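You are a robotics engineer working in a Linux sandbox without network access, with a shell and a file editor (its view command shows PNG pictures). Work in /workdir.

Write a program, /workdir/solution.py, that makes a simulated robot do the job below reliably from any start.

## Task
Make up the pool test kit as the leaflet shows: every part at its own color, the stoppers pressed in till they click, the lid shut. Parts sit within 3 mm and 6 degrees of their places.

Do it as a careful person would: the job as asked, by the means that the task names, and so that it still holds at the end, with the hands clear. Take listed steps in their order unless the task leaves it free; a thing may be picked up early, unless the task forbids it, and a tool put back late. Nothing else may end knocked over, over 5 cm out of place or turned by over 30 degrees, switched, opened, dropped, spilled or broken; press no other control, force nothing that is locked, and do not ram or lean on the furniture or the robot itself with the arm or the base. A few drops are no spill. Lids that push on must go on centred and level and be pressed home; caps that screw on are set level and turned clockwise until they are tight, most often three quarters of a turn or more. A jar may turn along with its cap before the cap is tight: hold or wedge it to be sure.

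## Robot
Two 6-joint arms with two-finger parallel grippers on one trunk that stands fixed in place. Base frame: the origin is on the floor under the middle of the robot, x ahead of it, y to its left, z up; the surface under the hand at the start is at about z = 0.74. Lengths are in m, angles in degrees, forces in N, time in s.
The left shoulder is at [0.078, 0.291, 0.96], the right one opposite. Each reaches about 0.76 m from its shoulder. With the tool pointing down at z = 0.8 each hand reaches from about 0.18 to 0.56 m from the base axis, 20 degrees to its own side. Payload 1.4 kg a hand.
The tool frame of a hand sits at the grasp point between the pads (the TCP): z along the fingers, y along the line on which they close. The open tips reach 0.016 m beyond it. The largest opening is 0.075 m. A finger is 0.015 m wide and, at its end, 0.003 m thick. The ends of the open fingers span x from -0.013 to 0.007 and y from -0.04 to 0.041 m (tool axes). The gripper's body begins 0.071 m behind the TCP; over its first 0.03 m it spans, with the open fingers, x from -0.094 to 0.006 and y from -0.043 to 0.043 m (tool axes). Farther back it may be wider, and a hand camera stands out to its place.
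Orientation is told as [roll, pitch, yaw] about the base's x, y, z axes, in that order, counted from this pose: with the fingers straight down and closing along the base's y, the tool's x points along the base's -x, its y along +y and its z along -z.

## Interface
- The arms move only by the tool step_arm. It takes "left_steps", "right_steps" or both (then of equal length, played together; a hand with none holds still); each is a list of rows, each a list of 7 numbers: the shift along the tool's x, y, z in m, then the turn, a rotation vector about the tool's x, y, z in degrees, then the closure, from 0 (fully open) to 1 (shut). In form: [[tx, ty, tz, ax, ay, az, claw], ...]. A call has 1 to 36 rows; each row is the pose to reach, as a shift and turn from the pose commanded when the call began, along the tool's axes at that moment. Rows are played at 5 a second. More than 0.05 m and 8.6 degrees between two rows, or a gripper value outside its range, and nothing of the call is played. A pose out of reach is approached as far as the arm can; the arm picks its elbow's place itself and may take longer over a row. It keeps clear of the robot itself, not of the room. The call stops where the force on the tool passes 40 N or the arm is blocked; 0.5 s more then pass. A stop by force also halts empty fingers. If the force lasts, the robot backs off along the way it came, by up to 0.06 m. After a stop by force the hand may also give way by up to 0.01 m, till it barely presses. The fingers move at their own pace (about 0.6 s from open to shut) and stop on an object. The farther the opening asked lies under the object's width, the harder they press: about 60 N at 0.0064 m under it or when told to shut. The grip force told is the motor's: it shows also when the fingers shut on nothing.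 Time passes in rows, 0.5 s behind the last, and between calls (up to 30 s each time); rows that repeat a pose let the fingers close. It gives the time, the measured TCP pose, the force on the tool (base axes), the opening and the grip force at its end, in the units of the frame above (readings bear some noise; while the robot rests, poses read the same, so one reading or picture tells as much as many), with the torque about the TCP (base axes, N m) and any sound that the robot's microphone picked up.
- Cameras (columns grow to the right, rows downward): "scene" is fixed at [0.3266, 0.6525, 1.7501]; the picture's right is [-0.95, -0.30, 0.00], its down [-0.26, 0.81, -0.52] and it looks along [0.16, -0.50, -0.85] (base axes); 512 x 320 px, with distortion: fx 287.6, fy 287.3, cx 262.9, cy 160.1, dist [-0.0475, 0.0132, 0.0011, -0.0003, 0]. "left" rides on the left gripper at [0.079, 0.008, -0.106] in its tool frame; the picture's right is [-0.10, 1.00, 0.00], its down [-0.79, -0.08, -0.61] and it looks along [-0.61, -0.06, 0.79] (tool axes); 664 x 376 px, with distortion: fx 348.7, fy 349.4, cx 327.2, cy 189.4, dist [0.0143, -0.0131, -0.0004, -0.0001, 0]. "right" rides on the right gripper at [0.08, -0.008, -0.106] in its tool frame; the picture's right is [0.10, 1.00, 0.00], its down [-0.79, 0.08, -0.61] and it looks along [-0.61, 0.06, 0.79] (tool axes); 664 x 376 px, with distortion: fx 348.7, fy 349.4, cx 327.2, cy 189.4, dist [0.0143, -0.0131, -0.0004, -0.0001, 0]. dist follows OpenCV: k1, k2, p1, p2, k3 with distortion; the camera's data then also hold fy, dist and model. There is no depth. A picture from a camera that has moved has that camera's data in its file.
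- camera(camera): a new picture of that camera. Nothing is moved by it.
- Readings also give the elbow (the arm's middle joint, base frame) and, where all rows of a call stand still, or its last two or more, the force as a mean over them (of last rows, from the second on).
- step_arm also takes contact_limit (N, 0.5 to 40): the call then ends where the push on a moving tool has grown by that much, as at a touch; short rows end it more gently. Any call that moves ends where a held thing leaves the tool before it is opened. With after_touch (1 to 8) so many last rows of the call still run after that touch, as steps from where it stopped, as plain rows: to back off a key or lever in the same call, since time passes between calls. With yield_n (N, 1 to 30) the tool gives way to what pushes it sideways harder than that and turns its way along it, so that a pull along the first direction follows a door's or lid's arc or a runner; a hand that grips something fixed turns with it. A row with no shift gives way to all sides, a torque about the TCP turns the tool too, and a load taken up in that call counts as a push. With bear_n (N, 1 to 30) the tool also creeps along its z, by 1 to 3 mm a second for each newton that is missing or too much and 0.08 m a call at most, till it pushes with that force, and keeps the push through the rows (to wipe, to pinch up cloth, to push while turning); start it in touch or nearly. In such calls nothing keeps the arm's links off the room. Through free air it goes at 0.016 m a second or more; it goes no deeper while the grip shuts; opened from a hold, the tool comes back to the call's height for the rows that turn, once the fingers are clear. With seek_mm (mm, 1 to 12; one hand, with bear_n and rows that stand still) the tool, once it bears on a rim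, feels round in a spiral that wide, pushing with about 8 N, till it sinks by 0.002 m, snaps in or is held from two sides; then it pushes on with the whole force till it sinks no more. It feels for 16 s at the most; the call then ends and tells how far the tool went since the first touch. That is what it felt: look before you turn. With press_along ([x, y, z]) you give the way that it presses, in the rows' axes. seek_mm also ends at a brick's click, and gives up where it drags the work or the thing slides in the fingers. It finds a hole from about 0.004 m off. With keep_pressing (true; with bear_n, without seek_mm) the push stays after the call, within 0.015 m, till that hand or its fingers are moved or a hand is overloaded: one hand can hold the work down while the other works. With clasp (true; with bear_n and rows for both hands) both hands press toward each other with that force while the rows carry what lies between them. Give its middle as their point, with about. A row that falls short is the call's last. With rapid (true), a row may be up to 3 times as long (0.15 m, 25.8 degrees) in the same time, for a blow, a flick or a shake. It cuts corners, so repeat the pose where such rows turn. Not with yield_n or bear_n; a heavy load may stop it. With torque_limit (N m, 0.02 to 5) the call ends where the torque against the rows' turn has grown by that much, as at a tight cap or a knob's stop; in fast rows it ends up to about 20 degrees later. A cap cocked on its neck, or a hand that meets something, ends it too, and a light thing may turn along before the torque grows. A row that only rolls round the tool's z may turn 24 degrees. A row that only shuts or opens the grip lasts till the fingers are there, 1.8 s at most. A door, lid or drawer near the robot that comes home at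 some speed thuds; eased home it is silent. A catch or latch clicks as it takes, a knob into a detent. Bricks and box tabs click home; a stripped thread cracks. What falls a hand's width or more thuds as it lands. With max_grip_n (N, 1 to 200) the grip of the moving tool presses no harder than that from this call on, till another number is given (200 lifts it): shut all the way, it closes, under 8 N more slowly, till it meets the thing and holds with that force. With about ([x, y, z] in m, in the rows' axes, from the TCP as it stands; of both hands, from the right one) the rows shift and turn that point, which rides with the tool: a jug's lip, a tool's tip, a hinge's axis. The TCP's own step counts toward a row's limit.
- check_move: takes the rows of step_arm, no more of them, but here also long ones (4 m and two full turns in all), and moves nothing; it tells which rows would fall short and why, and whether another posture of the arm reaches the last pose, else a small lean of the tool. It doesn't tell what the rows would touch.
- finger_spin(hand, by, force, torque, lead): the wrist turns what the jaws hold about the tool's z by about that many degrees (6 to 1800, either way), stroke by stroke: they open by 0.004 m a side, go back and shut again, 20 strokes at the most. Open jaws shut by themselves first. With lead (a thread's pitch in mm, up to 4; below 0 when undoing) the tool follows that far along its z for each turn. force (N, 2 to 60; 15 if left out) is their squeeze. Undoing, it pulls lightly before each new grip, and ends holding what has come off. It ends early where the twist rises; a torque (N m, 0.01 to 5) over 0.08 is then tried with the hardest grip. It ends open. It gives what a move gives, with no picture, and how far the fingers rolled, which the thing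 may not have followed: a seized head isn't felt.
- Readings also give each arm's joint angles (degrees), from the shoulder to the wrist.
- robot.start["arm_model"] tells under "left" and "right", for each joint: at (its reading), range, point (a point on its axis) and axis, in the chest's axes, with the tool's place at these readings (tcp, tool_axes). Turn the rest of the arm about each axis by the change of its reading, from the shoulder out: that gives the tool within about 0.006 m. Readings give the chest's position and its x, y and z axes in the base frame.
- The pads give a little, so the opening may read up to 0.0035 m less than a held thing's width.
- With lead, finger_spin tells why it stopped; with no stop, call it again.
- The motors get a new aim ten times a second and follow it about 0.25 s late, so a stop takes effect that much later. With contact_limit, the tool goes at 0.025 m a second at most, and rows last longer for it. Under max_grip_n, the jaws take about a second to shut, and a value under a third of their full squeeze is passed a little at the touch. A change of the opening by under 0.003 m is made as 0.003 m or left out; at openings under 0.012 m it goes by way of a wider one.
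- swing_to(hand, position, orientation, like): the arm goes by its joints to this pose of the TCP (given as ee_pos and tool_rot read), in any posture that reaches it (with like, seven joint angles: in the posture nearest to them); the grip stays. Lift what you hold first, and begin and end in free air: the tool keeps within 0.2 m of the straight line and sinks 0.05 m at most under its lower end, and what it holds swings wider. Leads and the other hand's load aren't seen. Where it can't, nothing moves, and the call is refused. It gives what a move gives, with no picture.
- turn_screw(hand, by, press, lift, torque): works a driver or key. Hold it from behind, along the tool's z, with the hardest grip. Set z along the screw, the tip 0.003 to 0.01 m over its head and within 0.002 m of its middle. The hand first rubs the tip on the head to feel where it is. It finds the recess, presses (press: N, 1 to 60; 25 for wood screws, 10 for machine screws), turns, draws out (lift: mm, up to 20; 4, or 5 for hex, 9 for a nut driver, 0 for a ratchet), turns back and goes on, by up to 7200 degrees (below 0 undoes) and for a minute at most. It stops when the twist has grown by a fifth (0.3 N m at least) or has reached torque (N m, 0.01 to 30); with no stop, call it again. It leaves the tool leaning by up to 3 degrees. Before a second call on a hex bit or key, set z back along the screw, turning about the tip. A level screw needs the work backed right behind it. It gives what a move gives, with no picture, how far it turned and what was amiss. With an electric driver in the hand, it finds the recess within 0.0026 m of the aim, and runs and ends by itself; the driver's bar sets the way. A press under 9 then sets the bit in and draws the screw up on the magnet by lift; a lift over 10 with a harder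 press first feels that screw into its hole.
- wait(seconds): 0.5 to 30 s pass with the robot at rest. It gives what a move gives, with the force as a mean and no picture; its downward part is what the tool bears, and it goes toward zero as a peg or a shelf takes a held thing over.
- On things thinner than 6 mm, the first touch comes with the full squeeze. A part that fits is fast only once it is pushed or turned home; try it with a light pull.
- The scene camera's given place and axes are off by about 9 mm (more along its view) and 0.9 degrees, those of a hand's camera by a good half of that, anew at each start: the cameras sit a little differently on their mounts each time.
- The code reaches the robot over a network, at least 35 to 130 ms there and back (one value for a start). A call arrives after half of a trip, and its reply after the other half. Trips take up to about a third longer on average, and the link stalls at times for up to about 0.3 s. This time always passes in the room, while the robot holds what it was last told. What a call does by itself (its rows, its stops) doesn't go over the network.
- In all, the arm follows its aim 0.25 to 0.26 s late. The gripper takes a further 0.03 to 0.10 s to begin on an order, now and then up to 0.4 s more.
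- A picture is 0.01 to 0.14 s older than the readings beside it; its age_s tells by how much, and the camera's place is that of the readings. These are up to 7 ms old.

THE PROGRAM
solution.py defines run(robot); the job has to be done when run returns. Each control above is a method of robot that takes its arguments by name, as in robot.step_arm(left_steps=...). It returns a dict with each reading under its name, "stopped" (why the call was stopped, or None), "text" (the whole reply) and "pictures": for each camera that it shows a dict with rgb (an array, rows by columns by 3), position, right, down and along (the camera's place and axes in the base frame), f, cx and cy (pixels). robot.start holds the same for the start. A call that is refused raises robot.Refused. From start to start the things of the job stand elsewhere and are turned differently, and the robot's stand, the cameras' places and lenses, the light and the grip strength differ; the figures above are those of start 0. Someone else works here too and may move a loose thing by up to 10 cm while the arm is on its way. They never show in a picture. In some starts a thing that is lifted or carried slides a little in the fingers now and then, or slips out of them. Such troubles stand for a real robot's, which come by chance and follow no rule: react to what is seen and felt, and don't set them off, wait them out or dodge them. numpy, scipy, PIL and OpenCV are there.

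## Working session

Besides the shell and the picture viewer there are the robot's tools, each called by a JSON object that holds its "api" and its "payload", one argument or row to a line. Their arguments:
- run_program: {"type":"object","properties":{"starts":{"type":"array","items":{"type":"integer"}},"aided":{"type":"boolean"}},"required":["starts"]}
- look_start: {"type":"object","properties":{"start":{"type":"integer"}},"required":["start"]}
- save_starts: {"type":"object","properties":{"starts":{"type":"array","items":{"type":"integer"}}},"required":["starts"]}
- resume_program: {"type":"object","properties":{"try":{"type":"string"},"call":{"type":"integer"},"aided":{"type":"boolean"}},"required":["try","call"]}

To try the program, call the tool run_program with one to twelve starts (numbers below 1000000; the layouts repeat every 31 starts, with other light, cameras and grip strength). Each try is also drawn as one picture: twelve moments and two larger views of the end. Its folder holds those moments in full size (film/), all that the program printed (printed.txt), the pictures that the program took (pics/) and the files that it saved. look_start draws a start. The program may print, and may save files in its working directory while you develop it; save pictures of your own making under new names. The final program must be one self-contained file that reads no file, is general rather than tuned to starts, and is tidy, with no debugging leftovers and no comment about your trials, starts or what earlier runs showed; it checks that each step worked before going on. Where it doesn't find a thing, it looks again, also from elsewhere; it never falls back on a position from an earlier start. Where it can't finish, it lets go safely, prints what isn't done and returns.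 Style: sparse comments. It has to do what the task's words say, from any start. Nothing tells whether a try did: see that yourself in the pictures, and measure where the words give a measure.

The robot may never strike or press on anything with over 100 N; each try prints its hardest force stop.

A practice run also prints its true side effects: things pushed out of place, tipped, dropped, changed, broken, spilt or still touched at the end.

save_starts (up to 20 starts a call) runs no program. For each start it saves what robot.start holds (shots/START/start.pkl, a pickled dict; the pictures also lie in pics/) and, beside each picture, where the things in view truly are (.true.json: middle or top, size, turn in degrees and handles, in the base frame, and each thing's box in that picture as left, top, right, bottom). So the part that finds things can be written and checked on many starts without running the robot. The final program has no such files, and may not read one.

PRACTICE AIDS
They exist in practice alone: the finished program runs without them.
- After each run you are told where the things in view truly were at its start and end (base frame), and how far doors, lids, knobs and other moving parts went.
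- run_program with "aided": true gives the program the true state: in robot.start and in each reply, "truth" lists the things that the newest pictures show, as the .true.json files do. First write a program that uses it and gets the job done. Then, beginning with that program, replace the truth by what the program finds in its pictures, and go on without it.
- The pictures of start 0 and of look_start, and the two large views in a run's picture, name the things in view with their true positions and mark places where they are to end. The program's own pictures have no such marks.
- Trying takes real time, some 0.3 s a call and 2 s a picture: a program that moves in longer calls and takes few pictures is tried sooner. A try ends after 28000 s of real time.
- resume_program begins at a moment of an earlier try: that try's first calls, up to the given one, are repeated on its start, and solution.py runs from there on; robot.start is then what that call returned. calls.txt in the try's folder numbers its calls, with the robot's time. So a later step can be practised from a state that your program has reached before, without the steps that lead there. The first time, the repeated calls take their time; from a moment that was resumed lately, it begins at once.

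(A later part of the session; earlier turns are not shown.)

```bash
cd /workdir && grep -E -B14 -A22 -m1 'askew' runs/034_start11/debug.txt | cut -c1-170 | grep -v " case "; echo; grep -E -B6 -A12 -m1 'left the tool' runs/034_start11/debug.txt | cut -c1-170;  grep -E -B3 -A6 -m1 'no grip' runs/034_start11/debug.txt | cut -c1-170
```

```text
[357 121s]  held 0.543 51 0.272 [-0.16 -0.82  0.51 -8.19 -0.48  1.91] true [0.492, -0.192, 0.836] tilt 1 z [0.79, 0.882]
[357 121s]  rel [ 0.85 -2.08 48.3  -5.24  9.99 -3.04]
[360 121s]  held 0.543 51 0.407 [ -0.27  -1.19   0.89 -14.86   0.14   4.01] true [0.49, -0.191, 0.819] tilt 0 z [0.773, 0.865]
[362 122s]  side 0.98 50 0.196 [ 0.03  0.14  0.07  0.44 -1.48  0.  ]
[362 122s]  held 0.521 49 0.471 [ -0.04  -1.2    0.86 -15.31  -0.56   4.18] true [0.49, -0.191, 0.819] tilt 0 z [0.773, 0.865]
[362 122s]  rel [  0.13  -1.14  31.7  -10.97  -3.96  -2.72]
[363 122s]  dab (0, 0) [8.86 1.96 0.84] [-0.2 -0.8  3.1]
[364 122s]  dab (0, 0) [ 0.04 -0.48 -8.77] [ 0.4 -0.4  0.6]
[365 122s]  down [-2.9  -0.61 -1.36] [-1.7 -1.4  6.5]
[372 125s]  done 0.544 [(45, np.int64(54)), (14, np.int64(55))] [  0.87   0.19   0.5   24.08 -94.34  -0.01] true [0.487, -0.194, 0.79] tilt 7 z [0.743, 0.837]
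[372 125s] !! stirrer: it sits askew.
[372 127s]  plan 0.036 entry 0.018 own 0.0 station 0 1
[372 127s] stirrer right tilt 15.0 0.014 lid False open 0.038
[376 128s]  seen 0.612 41 [-1.19  0.61  0.05 45.29 17.44 25.76]
[379 128s]  seen 0.686 48 [-1.13 -0.74  0.8  -8.71 -4.96 -5.34]
[380 128s]  gap 12.3 55.8 [-1.8  0.1  0.1]
[383 128s]  held 0.708 68 -0.028 [ 0.1   0.48 -0.07  7.28 -0.28 -1.29] true [0.487, -0.194, 0.896] tilt 7 z [0.849, 0.942]
[383 128s]  plan 0.017 entry 0.0 own 0.0 station 0 1
[386 128s]  watcher 0.309 0.667 [-0.1   0.27  0.09]
[388 128s]  held 0.385 37 0.122 [ 0.36 -0.93  0.47 -9.98 -2.68  1.71] true [0.492, -0.191, 0.834] tilt 1 z [0.787, 0.88]
[390 129s]  side 0.877 57 0.07 [  4.09  -0.46  -0.33  -0.83 -17.97  -0.01]
[390 129s]  held 0.4 38 0.27 [-0.23 -0.69 -0.19 -7.99 -2.07  1.26] true [0.492, -0.191, 0.834] tilt 1 z [0.787, 0.88]
[390 129s]  rel [  2.63  -2.34  44.41 -14.06 -24.17  -1.33]
[393 129s]  held 0.411 39 0.175 [-0.02 -0.61 -0.04 -6.71 -5.28  1.03] true [0.49, -0.19, 0.821] tilt 1 z [0.775, 0.867]
[395 129s]  side 0.946 53 0.085 [ 0.22 -0.15 -1.75 -0.07  0.4   0.  ]
[395 129s]  held 0.463 44 0.181 [-0.07 -0.66 -0.56 -8.23 -5.67  1.35] true [0.49, -0.19, 0.821] tilt 1 z [0.775, 0.867]
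[395 129s]  rel [ 0.8   0.33 29.5  -0.29 -4.94  6.16]
[396 129s]  dab (0, 0) [ 0.75 -0.7  -9.74] [0.  0.1 0.5]
[397 129s]  down [-0.2  -0.63  1.3 ] [ 0.5 -0.7  3.5]

[458 143s]  press 0.044 [-3.37 -1.09  1.73] [-0.9  0.1 15.7] snap
[461 144s]  plan 0.808 entry 0.512 own 0.0 station 0 1
[461 144s] block right tilt 15.0 0.028 lid False open 0.052
[464 144s]  seen 0.974 222 [-2.63 -0.28 -2.63  0.61  0.05 -5.17]
[467 144s]  seen 0.707 164 [-0.43 -1.37 -0.04  0.9   3.73  1.84]
[468 144s]  gap 27.7 55.8 [-0.9  0.7  0.5]
[469 144s] !! block: the right arm was stopped: stopped in row 5 (right hand): the held thing left the tool; the commanded pose is now the measured one.
[470 145s] survey 5 0.0 0.0
[487 151s]  candidates block ['1.00 0.332,-0.296 0', '0.64 0.330,-0.315 0', '0.58 0.335,-0.238 0']
[487 152s]  plan 0.801 entry 0.506 own 0.0 station 0 1
[487 152s] block right tilt 15.0 0.028 lid False open 0.052
[490 152s]  seen 0.956 216 [ 0.03 -3.47 -2.46  0.54 -0.33 -6.26]
[493 152s]  seen 0.634 147 [-1.93 -0.97 -0.22  0.86  2.34 -3.25]
[494 152s]  gap 27.7 56.3 [-0.3 -0.2  0.7]
[497 152s]  held 0.53 123 0.689 [ 0.26  0.04  0.8   2.26  5.29 -0.48] true [0.337, -0.296, 0.89] tilt 0 z [0.85, 0.93]
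[497 153s]  plan 0.295 entry 0.0 own 0.0 station 0 1
[501 154s]  held 0.94 218 0.214 [-2.21 -0.33 -4.74 -0.15 23.5  -0.08] true [0.436, -0.077, 0.819] tilt 0 z [0.779, 0.859]
[501 154s]  case right 1.0 54 [ 0.71  0.14  0.07 -0.31  1.17 -0.39]
[501 154s]  rel [-2.2  -1.38 33.17 -0.64 14.7  -0.68]
[511 154s]  case right 1.0 52 [ 1.47 -1.21  0.02 -0.78  0.95 -2.49]
[511 154s]  done 0.974 [(219, np.int64(223))] [-1.57 -0.24 -3.44  2.15 -9.76  2.47] true [0.437, -0.075, 0.784] tilt 0 z [0.744, 0.824]
[511 154s]  plan inf entry inf own 4.333 station 0 1
[511 154s] !! yellow slide: no grip brings it to its place.
[511 155s] survey 6 0.255 0.064
[529 158s]  candidates rack ['0.91 0.677,-0.266 0', '0.82 0.671,-0.270 0', '0.49 0.710,-0.171 0']
[529 159s]  plan inf entry inf own 4.333 station 0 1
[529 159s] !! yellow slide: no grip brings it to its place.
[529 159s] survey 6 0.277 0.149
[549 163s]  candidates rack ['0.93 0.674,-0.265 0', '0.62 0.705,-0.169 0', '0.24 0.730,-0.186 0']
```

```bash
cd /workdir && wc -l src/*.py && ls runs | tail -12 && ls tools dev
```

```text
   261 src/a_base.py
   181 src/b_vision.py
   136 src/c_case.py
   434 src/d_parts.py
    97 src/e_space.py
   215 src/f_arm.py
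   161 src/g_survey.py
   154 src/h_plan.py
   225 src/i_job.py
   185 src/j_sight.py
   397 src/k_job.py
    24 src/l_run.py
  2470 total
030_start0
031_start13
031_start3
031_start9
032_start3
033_start3
034_start0
034_start11
034_start12
034_start14
034_start7
034_start9
dev:
collect.py
none.py
short.py
util.py
which.txt
x1.py
x2.py
x3.py
x4.py
x5.py
x6.py
x7.py
x8.py
x9.py

tools:
__pycache__
armfit.py
ba1.py
c1.py
c2.py
c3.py
c4.py
c5.py
c6.py
cal0.py
call.py
d1.py
d2.py
d3.py
d4.py
d5.py
d6.py
e.py
ed.py
fr.py
fr2.py
gauge.py
geo.py
hy.py
hy2.py
hy3.py
jq.py
kin.py
l1.py
l2.py
l3.py
layouts.py
lg.sh
m1.py
m2.py
mont.py
mv.py
oor.py
ov.py
p0.py
p1.py
p2.py
plot.py
pr.py
pr2.py
pr3.py
pr4.py
pr5.py
pr6.py
pr7.py
prof.py
replay.py
ringfit.py
show.py
sl.py
t1.py
t2.py
t3.py
t4.py
t5.py
t6.py
t7.py
t8.py
t9.py
tr.py
```

```bash
cd /workdir && cat src/a_base.py src/d_parts.py
```

```text
"""Makes up the pool test kit in the leaflet's order and shuts its lid.

Both arms first calibrate themselves on the case's colour rings. Each part is then found
with the hand cameras, measured in the fingers, felt into its place and checked there.
Lengths are in metres unless marked mm; the world frame is level, with the table at TABLE.
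"""
import contextlib
import copy
import functools
import itertools

import cv2
import numpy as np
from scipy.optimize import least_squares
from scipy.spatial.transform import Rotation

MM = 0.001
TABLE = 0.74
UP = np.array([0.0, 0.0, 1.0])
rad = np.radians


class Trouble(Exception):
    """A step did not work out and may be tried again."""


class Stuck(Exception):
    """The job cannot go on."""


# ---------------------------------------------------------------- poses

def pose(rotation=np.eye(3), position=(0, 0, 0)):
    matrix = np.zeros(np.broadcast_shapes(np.shape(rotation)[:-2], np.shape(position)[:-1]) + (4, 4))
    matrix[..., :3, :3], matrix[..., :3, 3], matrix[..., 3, 3] = rotation, position, 1
    return matrix


def turn(vector):
    return cv2.Rodrigues(np.array(vector, float))[0]


def step(six):
    return pose(turn(six[3:]), six[:3])


def six_of(matrix):
    return np.r_[matrix[:3, 3], Rotation.from_matrix(matrix[:3, :3]).as_rotvec()]


def shift(x=0.0, y=0.0, z=0.0):
    return pose(position=(x, y, z))


def standing(x, y, yaw=0.0, z=TABLE):
    return pose(turn([0, 0, yaw]), (x, y, z))


def inv(matrix):
    return np.linalg.inv(matrix)


def apply(matrix, points):
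    return points @ np.swapaxes(matrix[..., :3, :3], -1, -2) + (
        matrix[:3, 3] if matrix.ndim == 2 else matrix[..., None, :3, 3])


def unit(vectors):
    return vectors / (np.linalg.norm(vectors, axis=-1, keepdims=True) + 1e-12)


def yaw_of(matrix):
    return np.arctan2(matrix[1, 0], matrix[0, 0])


def lean_of(matrix):
    return np.arccos(np.clip(matrix[2, 2], -1, 1))


def covariance(spread):
    """A spread is a covariance of shift and turn, or just its six sigmas."""
    return np.diag(np.square(spread)) if np.ndim(spread) == 1 else spread


def spread_at(spread, frame):
    """The covariance, in the axes of `frame`, of a thing that rides with the origin, which has this spread."""
    moves = np.array([six_of(inv(frame) @ step(d) @ frame) for d in np.eye(6) * 1e-5]) * 1e5
    return moves.T @ covariance(spread) @ moves


def sigmas(shifts_mm, turns_deg):
    return np.r_[np.broadcast_to(shifts_mm, 3) * MM, rad(np.broadcast_to(turns_deg, 3))]


def tool_axes(yaw, tilt, roll=0.0):
    """Fingers pointing down, then tilted forward, with the camera behind them."""
    angles = np.stack(np.broadcast_arrays(yaw, np.negative(tilt), roll), -1)
    return Rotation.from_euler('ZYX', angles).as_matrix() * [-1, 1, -1]


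# ---------------------------------------------------------------- solids

FAR = 0.03


def solid(frame, low, high, rounded=False):
    """A box between two corners in `frame`, or the upright cylinder within it."""
    low, high = np.array(low, float), np.array(high, float)
    half = (high - low) / 2
    return frame @ shift(*(low + high) / 2), half, min(half[:2]) if rounded else 0.0


def clearance(points, radii, solids):
    """The least gap (FAR at most) between each set of spheres and the solids."""
    flat = points.reshape(-1, 3).astype(np.float32)
    radii = np.broadcast_to(radii, points.shape[:-1]).ravel()
    gaps = np.full(len(flat), FAR)
    columns, reach = np.ascontiguousarray(flat.T), FAR + radii.max(initial=0)
    for frame, half, rounding in solids:
        extent = abs(frame[:3, :3]) @ half + reach
        near = np.flatnonzero(abs(columns[2] - frame[2, 3]) < extent[2])
        for axis in (1, 0):
            near = near[abs(columns[axis, near] - frame[axis, 3]) < extent[axis]]
        if len(near):
            x, y, z = (abs((flat[near] - frame[:3, 3]) @ frame[:3, :3]) - half + [rounding, rounding, 0]).T
            side = np.hypot(np.maximum(x, 0), np.maximum(y, 0)) + np.minimum(np.maximum(x, y), 0) - rounding
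            distance = np.hypot(np.maximum(side, 0), np.maximum(z, 0)) + np.minimum(np.maximum(side, z), 0)
            gaps[near] = np.minimum(gaps[near], distance - radii[near])
    return gaps.reshape(points.shape[:-1]).min(-1)


def unhidden(eyes, points, solids):
    """Which points no solid hides from the eyes."""
    shown = np.ones(np.broadcast_shapes(eyes.shape, points.shape)[:-1], bool)
    for frame, half, rounding in solids:
        start = (eyes - frame[:3, 3]) @ frame[:3, :3]
        way = (points - eyes) @ frame[:3, :3] + 1e-9
        bound = np.sign(way) * (half - [0.1 * rounding, 0.1 * rounding, 0])
        enter, leave = ((-bound - start) / way).max(-1), ((bound - start) / way).min(-1)
        shown &= (enter > leave) | (leave < 0) | (enter > 0.99)
    return shown


# ---------------------------------------------------------------- arm kinematics

UPPER_ARM, FOREARM, FOREARM_RISE, WRIST, HAND, HAND_OFFSET = 0.264, 0.245, 0.06, 0.074, 0.1663, 0.044
JOINT_LOW = rad([-140, -88, -88, -88, -88, -118])
JOINT_HIGH = rad([140, 118, 85, 88, 88, 118])


def shoulder(side):
    return np.array([0.06, 0.3 * side, 0.96])


def forward(side, joints):
    """Tool poses, and the places of the shoulder, the elbow, the two wrist joints and the wrist's motor."""
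    q = np.asarray(joints)[..., None]
    s, c = np.sin(q[..., 0, :]), np.cos(q[..., 0, :])
    out, across = np.concatenate([c, s, 0 * c], -1), np.concatenate([-s, c, 0 * c], -1)
    a2 = q[..., 1, :]
    a3 = a2 + q[..., 2, :]
    a4 = a3 + q[..., 3, :]

    def ahead(angle):
        return np.cos(angle) * out - np.sin(angle) * UP

    def above(angle):
        return np.sin(angle) * out + np.cos(angle) * UP

    root = shoulder(side) + 0.02 * out
    elbow = root + UPPER_ARM * above(a2)
    bend = elbow + FOREARM * ahead(a3) + FOREARM_RISE * above(a3)
    wrist = bend + WRIST * ahead(a4)
    s5, c5, s6, c6 = np.sin(q[..., 4, :]), np.cos(q[..., 4, :]), np.sin(q[..., 5, :]), np.cos(q[..., 5, :])
    z = c5 * ahead(a4) + s5 * across
    level = c5 * across - s5 * ahead(a4)
    x, y = s6 * level - c6 * above(a4), c6 * level + s6 * above(a4)
    tool = np.zeros(q.shape[:-2] + (4, 4))
    tool[..., :3, :] = np.stack([x, y, z, wrist + HAND * z + HAND_OFFSET * x], -1)
    tool[..., 3, 3] = 1
    return tool, np.stack([root, elbow, bend, wrist, wrist + 0.066 * above(a4)], -2)


def inverse(side, tool):
    """Joint angles for tool poses; NaN where there are none."""
    x, y, z = tool[..., :3, 0], tool[..., :3, 1], tool[..., :3, 2]
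    w = tool[..., :3, 3] - HAND * z - HAND_OFFSET * x - shoulder(side)
    q1 = np.arctan2(w[..., 1], w[..., 0])
    s, c = np.sin(q1), np.cos(q1)
    pitch = np.arctan2(-z[..., 2], z[..., 0] * c + z[..., 1] * s)
    q5 = np.arcsin(np.clip(z[..., 1] * c - z[..., 0] * s, -1, 1))
    r = np.hypot(w[..., 0], w[..., 1]) - 0.02 - WRIST * np.cos(pitch)
    v = w[..., 2] + WRIST * np.sin(pitch)
    span = np.hypot(r, v)
    cosine = (UPPER_ARM ** 2 + span ** 2 - FOREARM ** 2 - FOREARM_RISE ** 2) / (2 * UPPER_ARM * span)
    q2 = np.arctan2(r, v) - np.arccos(np.where(abs(cosine) < 0.995, cosine, np.nan))
    a3 = np.arctan2(UPPER_ARM * np.cos(q2) - v, r - UPPER_ARM * np.sin(q2)) + np.arctan2(FOREARM_RISE, FOREARM)
    above = np.stack([np.sin(pitch) * c, np.sin(pitch) * s, np.cos(pitch)], -1)
    q6 = np.arctan2((y * above).sum(-1), -(x * above).sum(-1))
    return np.stack([q1, q2, a3 - q2, pitch - a3, q5, q6], -1)


def joint_margin(joints):
    return np.nan_to_num(np.minimum(joints - JOINT_LOW, JOINT_HIGH - joints), nan=-1.0).min(-1)


def gravity_torques(side, joints):
    tool, places = forward(side, joints)
    root, elbow, bend, wrist, _ = np.moveaxis(places, -2, 0)
    centres = [(1.47, (root + elbow) / 2), (0.98, (elbow + bend) / 2), (0.47, wrist),
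               (1.0, wrist + 0.06 * tool[..., :3, 2])]
    across = np.cross(UP, unit(root - shoulder(side)))
    axes = [across, across, across, np.cross(unit(wrist - bend), across)]
    torques = np.zeros(np.shape(joints))
    for k, (axis, place) in enumerate(zip(axes, (root, elbow, bend, wrist))):
        moment = sum(mass * (centre - place) for mass, centre in centres[k:])
        torques[..., k + 1] = (np.cross(moment, -9.81 * UP) * axis).sum(-1)
    return torques


# ---------------------------------------------------------------- the hand's shape

# Cuts through a finger, in mm: height along the tool's z, far edge in x, thickness.
FINGER = np.array([[15.5, -6, 2.5], [0, -19, 5], [-11, -27, 7], [-30, -40, 15], [-48, -56, 23],
                   [-55, -94, 24], [-62, -94, 24]]) * MM
FINGER_FRONT = 5.5 * MM
WIDEST = 0.075


def finger_cut(z):
    return np.interp(-z, -FINGER[:, 0], FINGER[:, 1]), np.interp(-z, -FINGER[:, 0], FINGER[:, 2])


def hand_pieces(gap):
    """The fingers and their rails as convex point sets in the tool frame."""
    pieces = []
    for sign in (1, -1):
        cuts = [[(x, sign * (gap / 2 + y), z) for x in (far, FINGER_FRONT) for y in (0, thick)]
                for z, far, thick in FINGER]
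        pieces += [np.array(a + b) for a, b in zip(cuts[:-2], cuts[1:])]
    half = max(0.05, gap / 2 + 0.025)
    return pieces + [np.array(list(itertools.product((-0.094, 0.007), (-half, half), (-0.061, -0.085))))]


@functools.lru_cache(64)
def hand_spheres(gap):
    """The whole hand as rows of x, y, z and radius in the tool frame."""
    spheres = []
    for z in np.array([15, 9, 2, -6, -14, -23, -33, -44, -55]) * MM:
        far, thick = finger_cut(z)
        radius = thick / 2
        count = int((FINGER_FRONT - far) / max(1.4 * radius, 0.005)) + 1
        for x in np.linspace(far + radius, FINGER_FRONT - radius, count):
            spheres += [(x, sign * (gap / 2 + radius), z, radius) for sign in (1, -1)]
    half = max(0.046, gap / 2 + 0.025) - 0.012
    spheres += [(x, y, -0.073, 0.013) for x in np.linspace(-0.083, -0.005, 5) for y in np.linspace(-half, half, 6)]
    spheres += [(-HAND_OFFSET, 0, z, 0.031) for z in (-0.1, -0.125, -0.15)]
    spheres += [(x, 0, -0.113, 0.007) for x in np.linspace(0, 0.065, 6)]
    return np.array(spheres + [(-0.084, 0, -0.095, 0.018), (0.086, 0, -0.114, 0.02)])


# ---------------------------------------------------------------- the parts

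# Each paint's log red and log blue over green, and its usual log brightness, with the plate as white.
PAINTS = {
    'black': (0.04, -0.03, 3.85), 'blue': (-0.43, 0.55, 5.0), 'brown': (0.4, -0.38, 4.6),
    'green': (-0.72, -0.53, 4.9), 'orange': (0.64, -0.85, 5.25), 'pink': (0.56, 0.19, 5.25),
    'purple': (0.39, 0.66, 4.95), 'red': (1.05, -0.1, 5.15), 'yellow': (0.19, -1.25, 5.25),
    'teal': (-0.79, -0.02, 4.9), 'grey': (0.04, -0.04, 4.75), 'white': (0.03, -0.04, 5.25),
    'tab': (-0.25, 0.4, 4.8), 'clear': (-0.01, -0.03, 5.25),
    'glaring red': (0.42, 0.0, 5.6), 'glaring yellow': (0.05, -0.4, 5.8)}


def likeness(logs, paint):
    paint = np.asarray(paint, np.float32)
    u, v = logs[..., 0] - logs[..., 1], logs[..., 2] - logs[..., 1]
    depth = np.hypot(paint[..., 0], paint[..., 1])
    share = np.clip((u * paint[..., 0] + v * paint[..., 1]) / depth ** 2, 0.6, 1.12)
    tint = ((u - share * paint[..., 0]) ** 2 + (v - share * paint[..., 1]) ** 2) / (0.06 + 0.06 * depth) ** 2
    brightest = np.maximum(np.maximum(logs[..., 0], logs[..., 1]), logs[..., 2])
    light = np.maximum(abs(brightest - paint[..., 2]) - 0.4 - np.minimum(depth, 0.7) / 2, 0) / 0.2
    return np.exp(-0.5 * (tint + light ** 2))


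def edge_rating(inside, outside, contrast, paints):
    telling = np.clip(np.hypot(paints[..., 0], paints[..., 1]) / 0.4, 0.2, 0.9)
    return likeness(inside, paints) * (1 - telling * likeness(outside, paints)) * contrast / (contrast + 0.15)


def paint_edge(logs, centres, paints):
    """Rates steps at which an edge's own paint gives way to anything else."""
    contrast = np.linalg.norm(logs[:, centres + 3] - logs[:, centres - 3], axis=2)
    return edge_rating(logs[:, centres - 6], logs[:, centres + 6], contrast, paints[:, None])


class Part:
    """A loose part; its frame lies in the middle of its underside, z up."""

    round, stands, clicks, snug = True, True, False, False
    foot, squeeze, weight, most_lean = 0.0, 60, 0.1, rad(4.5)
    skews, glares = (), (False,)
    # How far above its seat it may be let go, and the cost of that.
    drops = ((0.0, 0), (0.011, 2.5))

    def __init__(self, name):
        self.name, self.pose = name, None
        self.lost, self.sought, self.sunk, self.placed = True, False, False, False
        self.host = self.seat = None
        self.faint = 0.08 * (name in ('white', 'tube', 'black', 'block', 'stirrer'))

    def stances(self, spacing=10):
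        """The ways it can rest on the table."""
        yaws = rad(np.arange(0, 360, spacing))
        upright = [standing(0, 0, yaw, self.foot) for yaw in ([0] if self.round else yaws)]
        lying = [standing(0, 0, yaw, self.half[1]) @ pose(turn([roll, 0, 0])) @ shift(z=-self.height / 2)
                 for yaw in yaws for roll in rad([90] if self.round else [90, -90])]
        return upright, lying


class Turned(Part):
    """A round part made of sections: bottom, top, bottom radius and top radius in mm, and paint."""

    def __init__(self, name, sections, holds, weight=0.1, squeeze=60):
        super().__init__(name)
        self.weight, self.squeeze = weight, squeeze
        self.holds = [(0, (0, 0, height * MM), width * MM, cost) for height, width, cost in holds]
        self.sections = [(*np.array(section[:4]) * MM, section[4]) for section in sections]
        self.height = self.sections[-1][1]
        self.half = np.full(2, max(section[2] for section in self.sections))
        painted = [s for s in self.sections if s[4] not in (None, 'clear') and s[1] - s[0] > 0.005]
        self.probes = [(0.6 * (s[2] + s[3]) / 2 * np.array([x, y, 0]) + (s[0] + s[1]) / 2 * UP, s[4])
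                       for s in painted for x, y in ((1, 0), (0, 1), (-1, 0), (0, -1))]

    def solids(self, frame):
        return [solid(frame, (-r0, -r0, z0), (r0, r0, z1), True) for z0, z1, r0, _, _ in self.sections]

    def spheres(self):
        return np.array([(0, 0, z, r0) for z0, z1, r0, _, _ in self.sections
                         for z in np.arange(max(z0, r0), min(z1, self.height - 0.6 * r0), 0.6 * r0)]
                        + [(0, 0, self.height / 2, self.half[0])])

    def outline(self, eye, spacing, glare):
        outline, distance, bearing = Outline(), np.hypot(*eye[:2]) + 1e-6, np.arctan2(eye[1], eye[0])

        def ring(angles):
            return np.c_[np.cos(bearing + angles), np.sin(bearing + angles), 0 * angles]

        for k, (z0, z1, r0, r1, paint) in enumerate(self.sections):
            if paint is None:
                continue
            slope = (r1 - r0) / (z1 - z0)
            limit = np.arccos(np.clip((r0 + slope * (eye[2] - z0)) / distance, -1, 1))
            if 0.3 < limit < 2.8:
                for out in ring(np.array([limit, -limit])):
< truncated lines 355-429 >
...ear comparator block, its yellow end toward +x."""

    foot, height, half, weight = 0.0, 0.08, np.array([0.056, 0.014]), 2.2
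    stands, snug, drops = True, False, ((0.0, 0),)
    skews, glares = [(0, 0, yaw) for yaw in (12, -12, 24, -24, 36, -36)] + [(14, 0, 0), (-14, 0, 0)], (False, True)
    holds = [(yaw, (x, 0, 0.068), 0.028, abs(x) / 0.015) for yaw in (0, 180) for x in (0, -0.02, 0.02, -0.04, 0.04)]

    def __init__(self):
        Part.__init__(self, 'block')
        self.probes = [(np.array([sign * x, y, 0.078]), paint) for sign, paint in ((1, 'yellow'), (-1, 'red'))
                       for x in (0.008, 0.022, 0.036, 0.05) for y in (-0.0125, 0.0125)]

    def outline(self, eye, spacing, glare):
        outline = Outline()
        for (x, paint), y in itertools.product(((29, 'yellow'), (-29, 'red')), (1, -1)):
            side, top = y * eye[1] > self.half[1], eye[2] > self.height
            if side:
                rectangle(outline, (x, 14 * y, 73), (27, 0, 0), (0, 0, 7), paint, spacing,
                          (0, 1, 3, 2)[:4 - (top and not glare)])
            if top:
                rectangle(outline, (x, 12 * y, 80), (27, 0, 0), (0, 2 * y, 0), 'glaring ' * glare + paint, spacing,
                          (0, 1, 3, 2)[:4 - side])
        return outline.array()


class Rack(Part):
    """The stand, known by the stirrer and the slides that are still in it."""

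    round, height, half = False, 0.025, np.array([0.076, 0.021])

    def __init__(self, parts):
        super().__init__('rack')
        self.members = {parts[name]: shift(x, 0, parts[name].foot)
                        for name, x in (('stirrer', 0.05), ('red slide', 0), ('yellow slide', -0.05))}

    @property
    def probes(self):
        return [(apply(place, point), paint) for part, place in self.members.items() for point, paint in part.probes]

    solids = Slide.solids

    def outline(self, eye, spacing, glare):
        rows = np.concatenate([part.outline(eye - place[:3, 3], spacing, glare) + np.outer([1, 0, 0, 0], place[:3, 3])
                               for part, place in self.members.items()])
        return rows[rows[:, 0, 2] > self.height + 0.002]


def bottle(name):
    return Turned(name, [(0, 5.2, 13, 13, None), (5.2, 49, 13.2, 13.2, name), (49, 58.3, 13, 10.4, None),
                         (58.3, 71, 10.4, 10.4, name), (71, 83, 10.4, 8.45, name), (83, 85, 8.45, 7.2, name)],
                  [(42, 26, 0), (66, 21, 2.5)], 0.4, 40)


def large_bottle(name):
    if name == 'white':
        body = [(0, 1, 17, 18, name), (1, 64, 18, 18, name), (64, 67, 18, 16, name), (67, 70.7, 16, 12.8, None)]
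    else:
        body = [(0, 7, 18, 18, None), (7, 61.4, 18, 18, name), (61.4, 70.7, 18, 12.8, None)]
    return Turned(name, body + [(70.7, 83, 12.8, 12.8, name), (83, 94, 12.8, 10.9, name), (94, 96, 10.9, 9.3, name)],
                  [(49, 36, 0), (78, 26, 2.5)], 1.05, 40)


def stopper(paint):
    radius = 12.9 if paint == 'teal' else 12
    part = Turned(f'{paint} stopper', [(0, 7.5, radius - 4, radius - 4, paint), (7.5, 20.8, radius, radius, paint),
                                       (20.8, 22, radius, radius - 1.2, paint)], [(20, 2 * radius, 0), (23, 2 * radius, 0.8)])
    part.clicks, part.snug, part.drops, part.most_lean = True, True, ((0.0, 0),), rad(12)
    return part


def make_parts():
    """All parts, in the leaflet's order."""
    stirrer = Turned('stirrer', [(0, 65, 3.8, 3.8, 'grey'), (65, 70, 3.8, 6.8, 'grey'), (70, 91, 6.8, 6.8, 'grey')], [(82, 14, 0)])
    stirrer.foot, stirrer.stands, stirrer.snug = 0.006, False, True
    stirrer.drops, stirrer.most_lean = ((0.0, 0),), rad(2.4)
    tube = Turned('tube', [(0, 51.5, 12.5, 12.5, 'clear'), (51.5, 65.3, 12.6, 12.6, 'teal'), (65.3, 75, 12.5, 12.5, 'clear'),
                           (75, 76, 12.3, 12.3, 'white')], [(64, 25, 0)], squeeze=40)
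    parts = [*map(bottle, ('yellow', 'black', 'orange', 'red')), *map(large_bottle, ('white', 'brown')),
             *map(bottle, ('purple', 'blue', 'green', 'pink')), stirrer, tube, stopper('teal'), Block(),
             Slide('yellow'), Slide('red'), stopper('yellow'), stopper('red')]
    parts = {part.name: part for part in parts}
    for name, part in parts.items():
        well = {'stirrer': 'grey', 'tube': 'teal'}.get(name, name)
        if well in WELLS:
            part.seat, part.depth = shift(*well_centre(well, FLOOR)), PLATE - FLOOR
    block = parts['block']
    block.seat, block.depth = standing(*POCKET, rad(-90), FLOOR), POCKET_TOP - FLOOR
    for name, host, x, z in (('teal stopper', 'tube', 0, 68), ('yellow slide', 'block', 14.5, 8),
                             ('red slide', 'block', -14.5, 8), ('yellow stopper', 'block', 40, 72),
                             ('red stopper', 'block', -40, 72)):
        part = parts[name]
        part.host, part.seat, part.depth = parts[host], shift(x * MM, 0, z * MM), parts[host].height - z * MM
        part.depth -= 0.0015 * part.clicks
    return parts


def visible_outline(part, frame, picture, solids, spacing=0.002, glare=False):
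    outline = part.outline(apply(inv(frame), picture.eye), spacing, glare)
    return outline[unhidden(picture.eye, apply(frame, outline[:, 0]), solids)]


def fit_part(picture, part, prior, spread, solids=(), ladders=WIDE_AND_NARROW, hidden=None):
    slack = np.hypot(0.3, 0.2 * MM * picture.focal[0] / np.linalg.norm(picture.eye - prior[:3, 3]))
    return best_fit(Fit(picture, prior, spread, lambda frame: visible_outline(part, frame, picture, solids, glare=glare),
                        paint_edge, hidden, reaches, slack) for reaches in ladders for glare in part.glares)


def view_quality(picture, part, frame, solids):
    points = apply(frame, np.array([point for point, _ in part.probes]))
    shown = picture.shows(picture.project(points))
    if not shown.any():
        return 0.0
    shown &= unhidden(picture.eye, points, solids)
    return shown.mean() ** 2 * min(0.3 / np.linalg.norm(picture.eye - points[0]), 1.2) ** 2


def edge_scores(picture, part, frame, moves, solids):
    """How well the part's edges show for each of these small moves, and how much this picture counts."""
    outline = visible_outline(part, frame, picture, solids, 0.005)
    points = apply(frame, outline[:, 0])
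    pixels = picture.project(points)
    out = picture.project(points + 1e-3 * outline[:, 2] @ frame[:3, :3].T) - pixels
    normals = unit((picture.project(points + 1e-3 * outline[:, 1] @ frame[:3, :3].T) - pixels)[:, ::-1] * [-1, 1])
    usable = picture.shows(pixels)
    if usable.sum() < 6:
        return np.zeros(len(moves)), 0.0
    distance = np.linalg.norm(picture.eye - frame[:3, 3])
    reach = np.clip(0.002 * picture.focal[0] / distance, 1.5, 5)
    across = (normals * np.sign((normals * out).sum(1, keepdims=True)) * reach)[usable]
    pixels = picture.project(points[usable] + moves[:, None])
    inside, outside = (log_colour(picture.colours(pixels + sign * across)) for sign in (-1, 1))
    rating = edge_rating(inside, outside, np.linalg.norm(outside - inside, axis=-1), outline[usable, 3])
    return rating.mean(1), usable.mean() ** 2 * min(0.3 / distance, 1.5) ** 2


def edge_grain(picture):
    """At each pixel the edge's doubled direction, as long as the edge is strong for its surroundings."""
    gy, gx = np.gradient(cv2.GaussianBlur(log_colour(picture.rgb), (0, 0), 0.8), axis=(0, 1))
    strength = np.sqrt((gx * gx + gy * gy).sum(2, keepdims=True)) + 1e-6
    grain = cv2.GaussianBlur(np.dstack([(gx * gx - gy * gy).sum(2), 2 * (gx * gy).sum(2)]) / strength, (0, 0), 1.2)
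    return grain / (cv2.GaussianBlur(strength, (0, 0), 10)[..., None] + 0.008)


class Search:
    """Finds parts in a stretch of the table from several pictures."""

    CELL = 0.004

    def __init__(self, pictures, low, high, screens):
        self.pictures, self.screens = pictures, screens
        self.xs, self.ys = (np.arange(a, b, self.CELL) for a, b in zip(low, high))
        self.levels, self.votes = {}, {}

    def cells(self, height):
        return np.stack(np.broadcast_arrays(self.xs[:, None], self.ys, TABLE + height), -1)

    def level(self, height):
        """For each picture: the cells at this height that it shows, their colours and their weights."""
        if height not in self.levels:
            cells = self.cells(height).reshape(-1, 3)
            self.levels[height] = []
            for picture in self.pictures:
                pixels = picture.project(cells)
                shown = np.flatnonzero(picture.shows(pixels))
                shown = shown[unhidden(picture.eye, cells[shown], self.screens)]
                weight = np.minimum(0.3 / np.linalg.norm(cells[shown] - picture.eye, axis=1), 1) ** 2
                self.levels[height].append((shown.astype(np.int32), picture.colours(pixels[shown]).astype(np.float16),
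                                            weight.astype(np.float16)))
        return self.levels[height]

    def vote(self, paint, height):
        key = paint, 0.013 * round(height / 0.013)
        if key not in self.votes:
            total, weights = np.zeros((2, len(self.xs) * len(self.ys)), np.float32)
            for shown, colours, weight in self.level(key[1]):
                total[shown] += weight * likeness(log_colour(colours), PAINTS[paint])
                weights[shown] += weight
            self.votes[key] = (total / (weights + 0.15)).reshape(len(self.xs), -1)
        return self.votes[key]

    def paint_votes(self, part, stance):
        total = 0
        for point, paint in part.probes:
            x, y, z = apply(stance, point)
            votes = self.vote(paint, z)
            total = total + cv2.warpAffine(votes, np.array([[1, 0, -y / self.CELL], [0, 1, -x / self.CELL]]),
                                           votes.shape[::-1])
        return total / len(part.probes)

    def shape_votes(self, part):
        """How well the flanks and rims of an upright round part stand out from the clutter, at each cell."""
        flanks = [(z, np.interp(z, (z0, z1), (r0, r1))) for z0, z1, r0, r1, paint in part.sections if paint
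                  for z in np.arange(z0 + 0.005, z1, 0.012)]
        rims = [(0, part.sections[0][2]), part.sections[-3][::2][:2], (part.height, -part.sections[-1][3])]
        total, weights = np.zeros((2, len(self.xs) * len(self.ys)), np.float32)
        for picture, (shown, _, weight) in zip(self.pictures, self.level(0.039)):
            cells, grain = self.cells(0.0).reshape(-1, 3)[shown], edge_grain(picture)
            nearer = unit((picture.eye - cells) * [1, 1, 0])
            x, y = unit(picture.project(cells + part.height * UP) - picture.project(cells)).T

            def upright(edges, way):
                ratings = [sample(grain, picture.project(cells + z * UP + radius * way)) for z, radius in edges]
                return np.clip((np.array(ratings) * np.c_[y * y - x * x, -2 * x * y]).sum(-1), -0.6, 0.6).mean(0)

            if len(shown):
                sides = np.minimum(*(upright(flanks, np.cross(sign * UP, nearer)) for sign in (1, -1)))
                total[shown] += weight * (sides - 0.5 * upright(rims, nearer) + 0.1)
                weights[shown] += weight
        return np.maximum(total / (weights + 0.15), 0).reshape(len(self.xs), -1)

    def guesses(self, part, stances, count, taken, by_shape):
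        maps = np.array([self.paint_votes(part, stance) for stance in stances])
        if by_shape:
            maps = np.sqrt(maps) * self.shape_votes(part)
        best, which = np.max(maps, 0), np.argmax(maps, 0)
        best = best - 0.7 * cv2.GaussianBlur(best, (0, 0), 0.03 / self.CELL)
        best[clearance(self.cells(0.02)[..., None, :], 0.0, taken) < 0.004] = 0
        for _ in range(count):
            i, j = np.unravel_index(best.argmax(), best.shape)
            if best[i, j] > 0.05:
                yield shift(self.xs[i], self.ys[j], TABLE) @ stances[which[i, j]]
            cv2.circle(best, (int(j), int(i)), 5, 0, -1)

    def settle(self, part, frame, turning):
        """Moves a guess to where the part's edges show best; gives the score and the pose."""
        middle = apply(frame, part.height / 2 * UP)
        pictures = sorted(self.pictures, key=lambda picture: -view_quality(picture, part, frame, self.screens))[:6]
        for span, swing in ((0.006, 0), (0.003, 5)):
            moves = np.array([(x, y, 0) for x in np.linspace(-span, span, 5) for y in np.linspace(-span, span, 5)])
            results = []
            for angle in rad([0, swing, -swing] if swing and turning else [0]):
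                turned = shift(*middle) @ standing(0, 0, angle, 0) @ shift(*-middle) @ frame
                scores, weights = zip(*(edge_scores(p, part, turned, moves, self.screens) for p in pictures))
                scores = np.dot(weights, scores) / (sum(weights) + 0.1)
                results.append((scores.max(), shift(*moves[scores.argmax()]) @ turned))
            score, frame = max(results, key=lambda result: result[0])
        return score, frame

    def confirm(self, part, frame):
        """The share of the part's edges that the best pictures show, and the pose that they agree on."""
        qualities = np.array([view_quality(picture, part, frame, self.screens) for picture in self.pictures])
        total, information, pull = 0, np.diag(np.r_[[0.01] * 3, [0.1] * 3] ** -2), np.zeros(6)
        for k in np.argsort(-qualities)[:4]:
            if qualities[k] > 0:
                fit = fit_part(self.pictures[k], part, frame, np.r_[[0.004] * 3, [0.03] * 3], self.screens, [(10, 5, 2.5)])
                total += qualities[k] * fit.share
                weight = fit.share ** 2 * inv(inv(fit.information) + covariance(sigmas(3, 1.1)))
                information, pull = information + weight, pull + weight @ six_of(inv(frame) @ fit.pose)
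        moved = frame @ step(np.linalg.solve(information, pull)) @ inv(frame)
        middle = apply(frame, part.height / 2 * UP)
        change = standing(*apply(moved, middle)[:2], yaw_of(moved), 0) @ shift(*-middle[:2])
        return total / (np.sort(qualities)[-4:].sum() + 0.05), change @ frame

    def find(self, part, taken, lying=False):
        """The likeliest poses of the part outside the taken solids, each with its share of edges found."""
        by_shape = part.name == 'white' and not lying
        count = 5 if by_shape else 30 if part.name in ('white', 'stirrer') else 8
        guesses = self.guesses(part, part.stances()[lying], count, taken, by_shape)
        settled = sorted((self.settle(part, guess, lying or not part.round) for guess in guesses), key=lambda r: -r[0])
        results = []
        for score, frame in settled:
            if score > 0.4 * settled[0][0] and len(results) < 5 and all(
                    np.linalg.norm(frame[:3, 3] - other[:3, 3]) > 0.012 for _, other in results):
                results.append(self.confirm(part, frame))
        return sorted(results, key=lambda result: -result[0])
```

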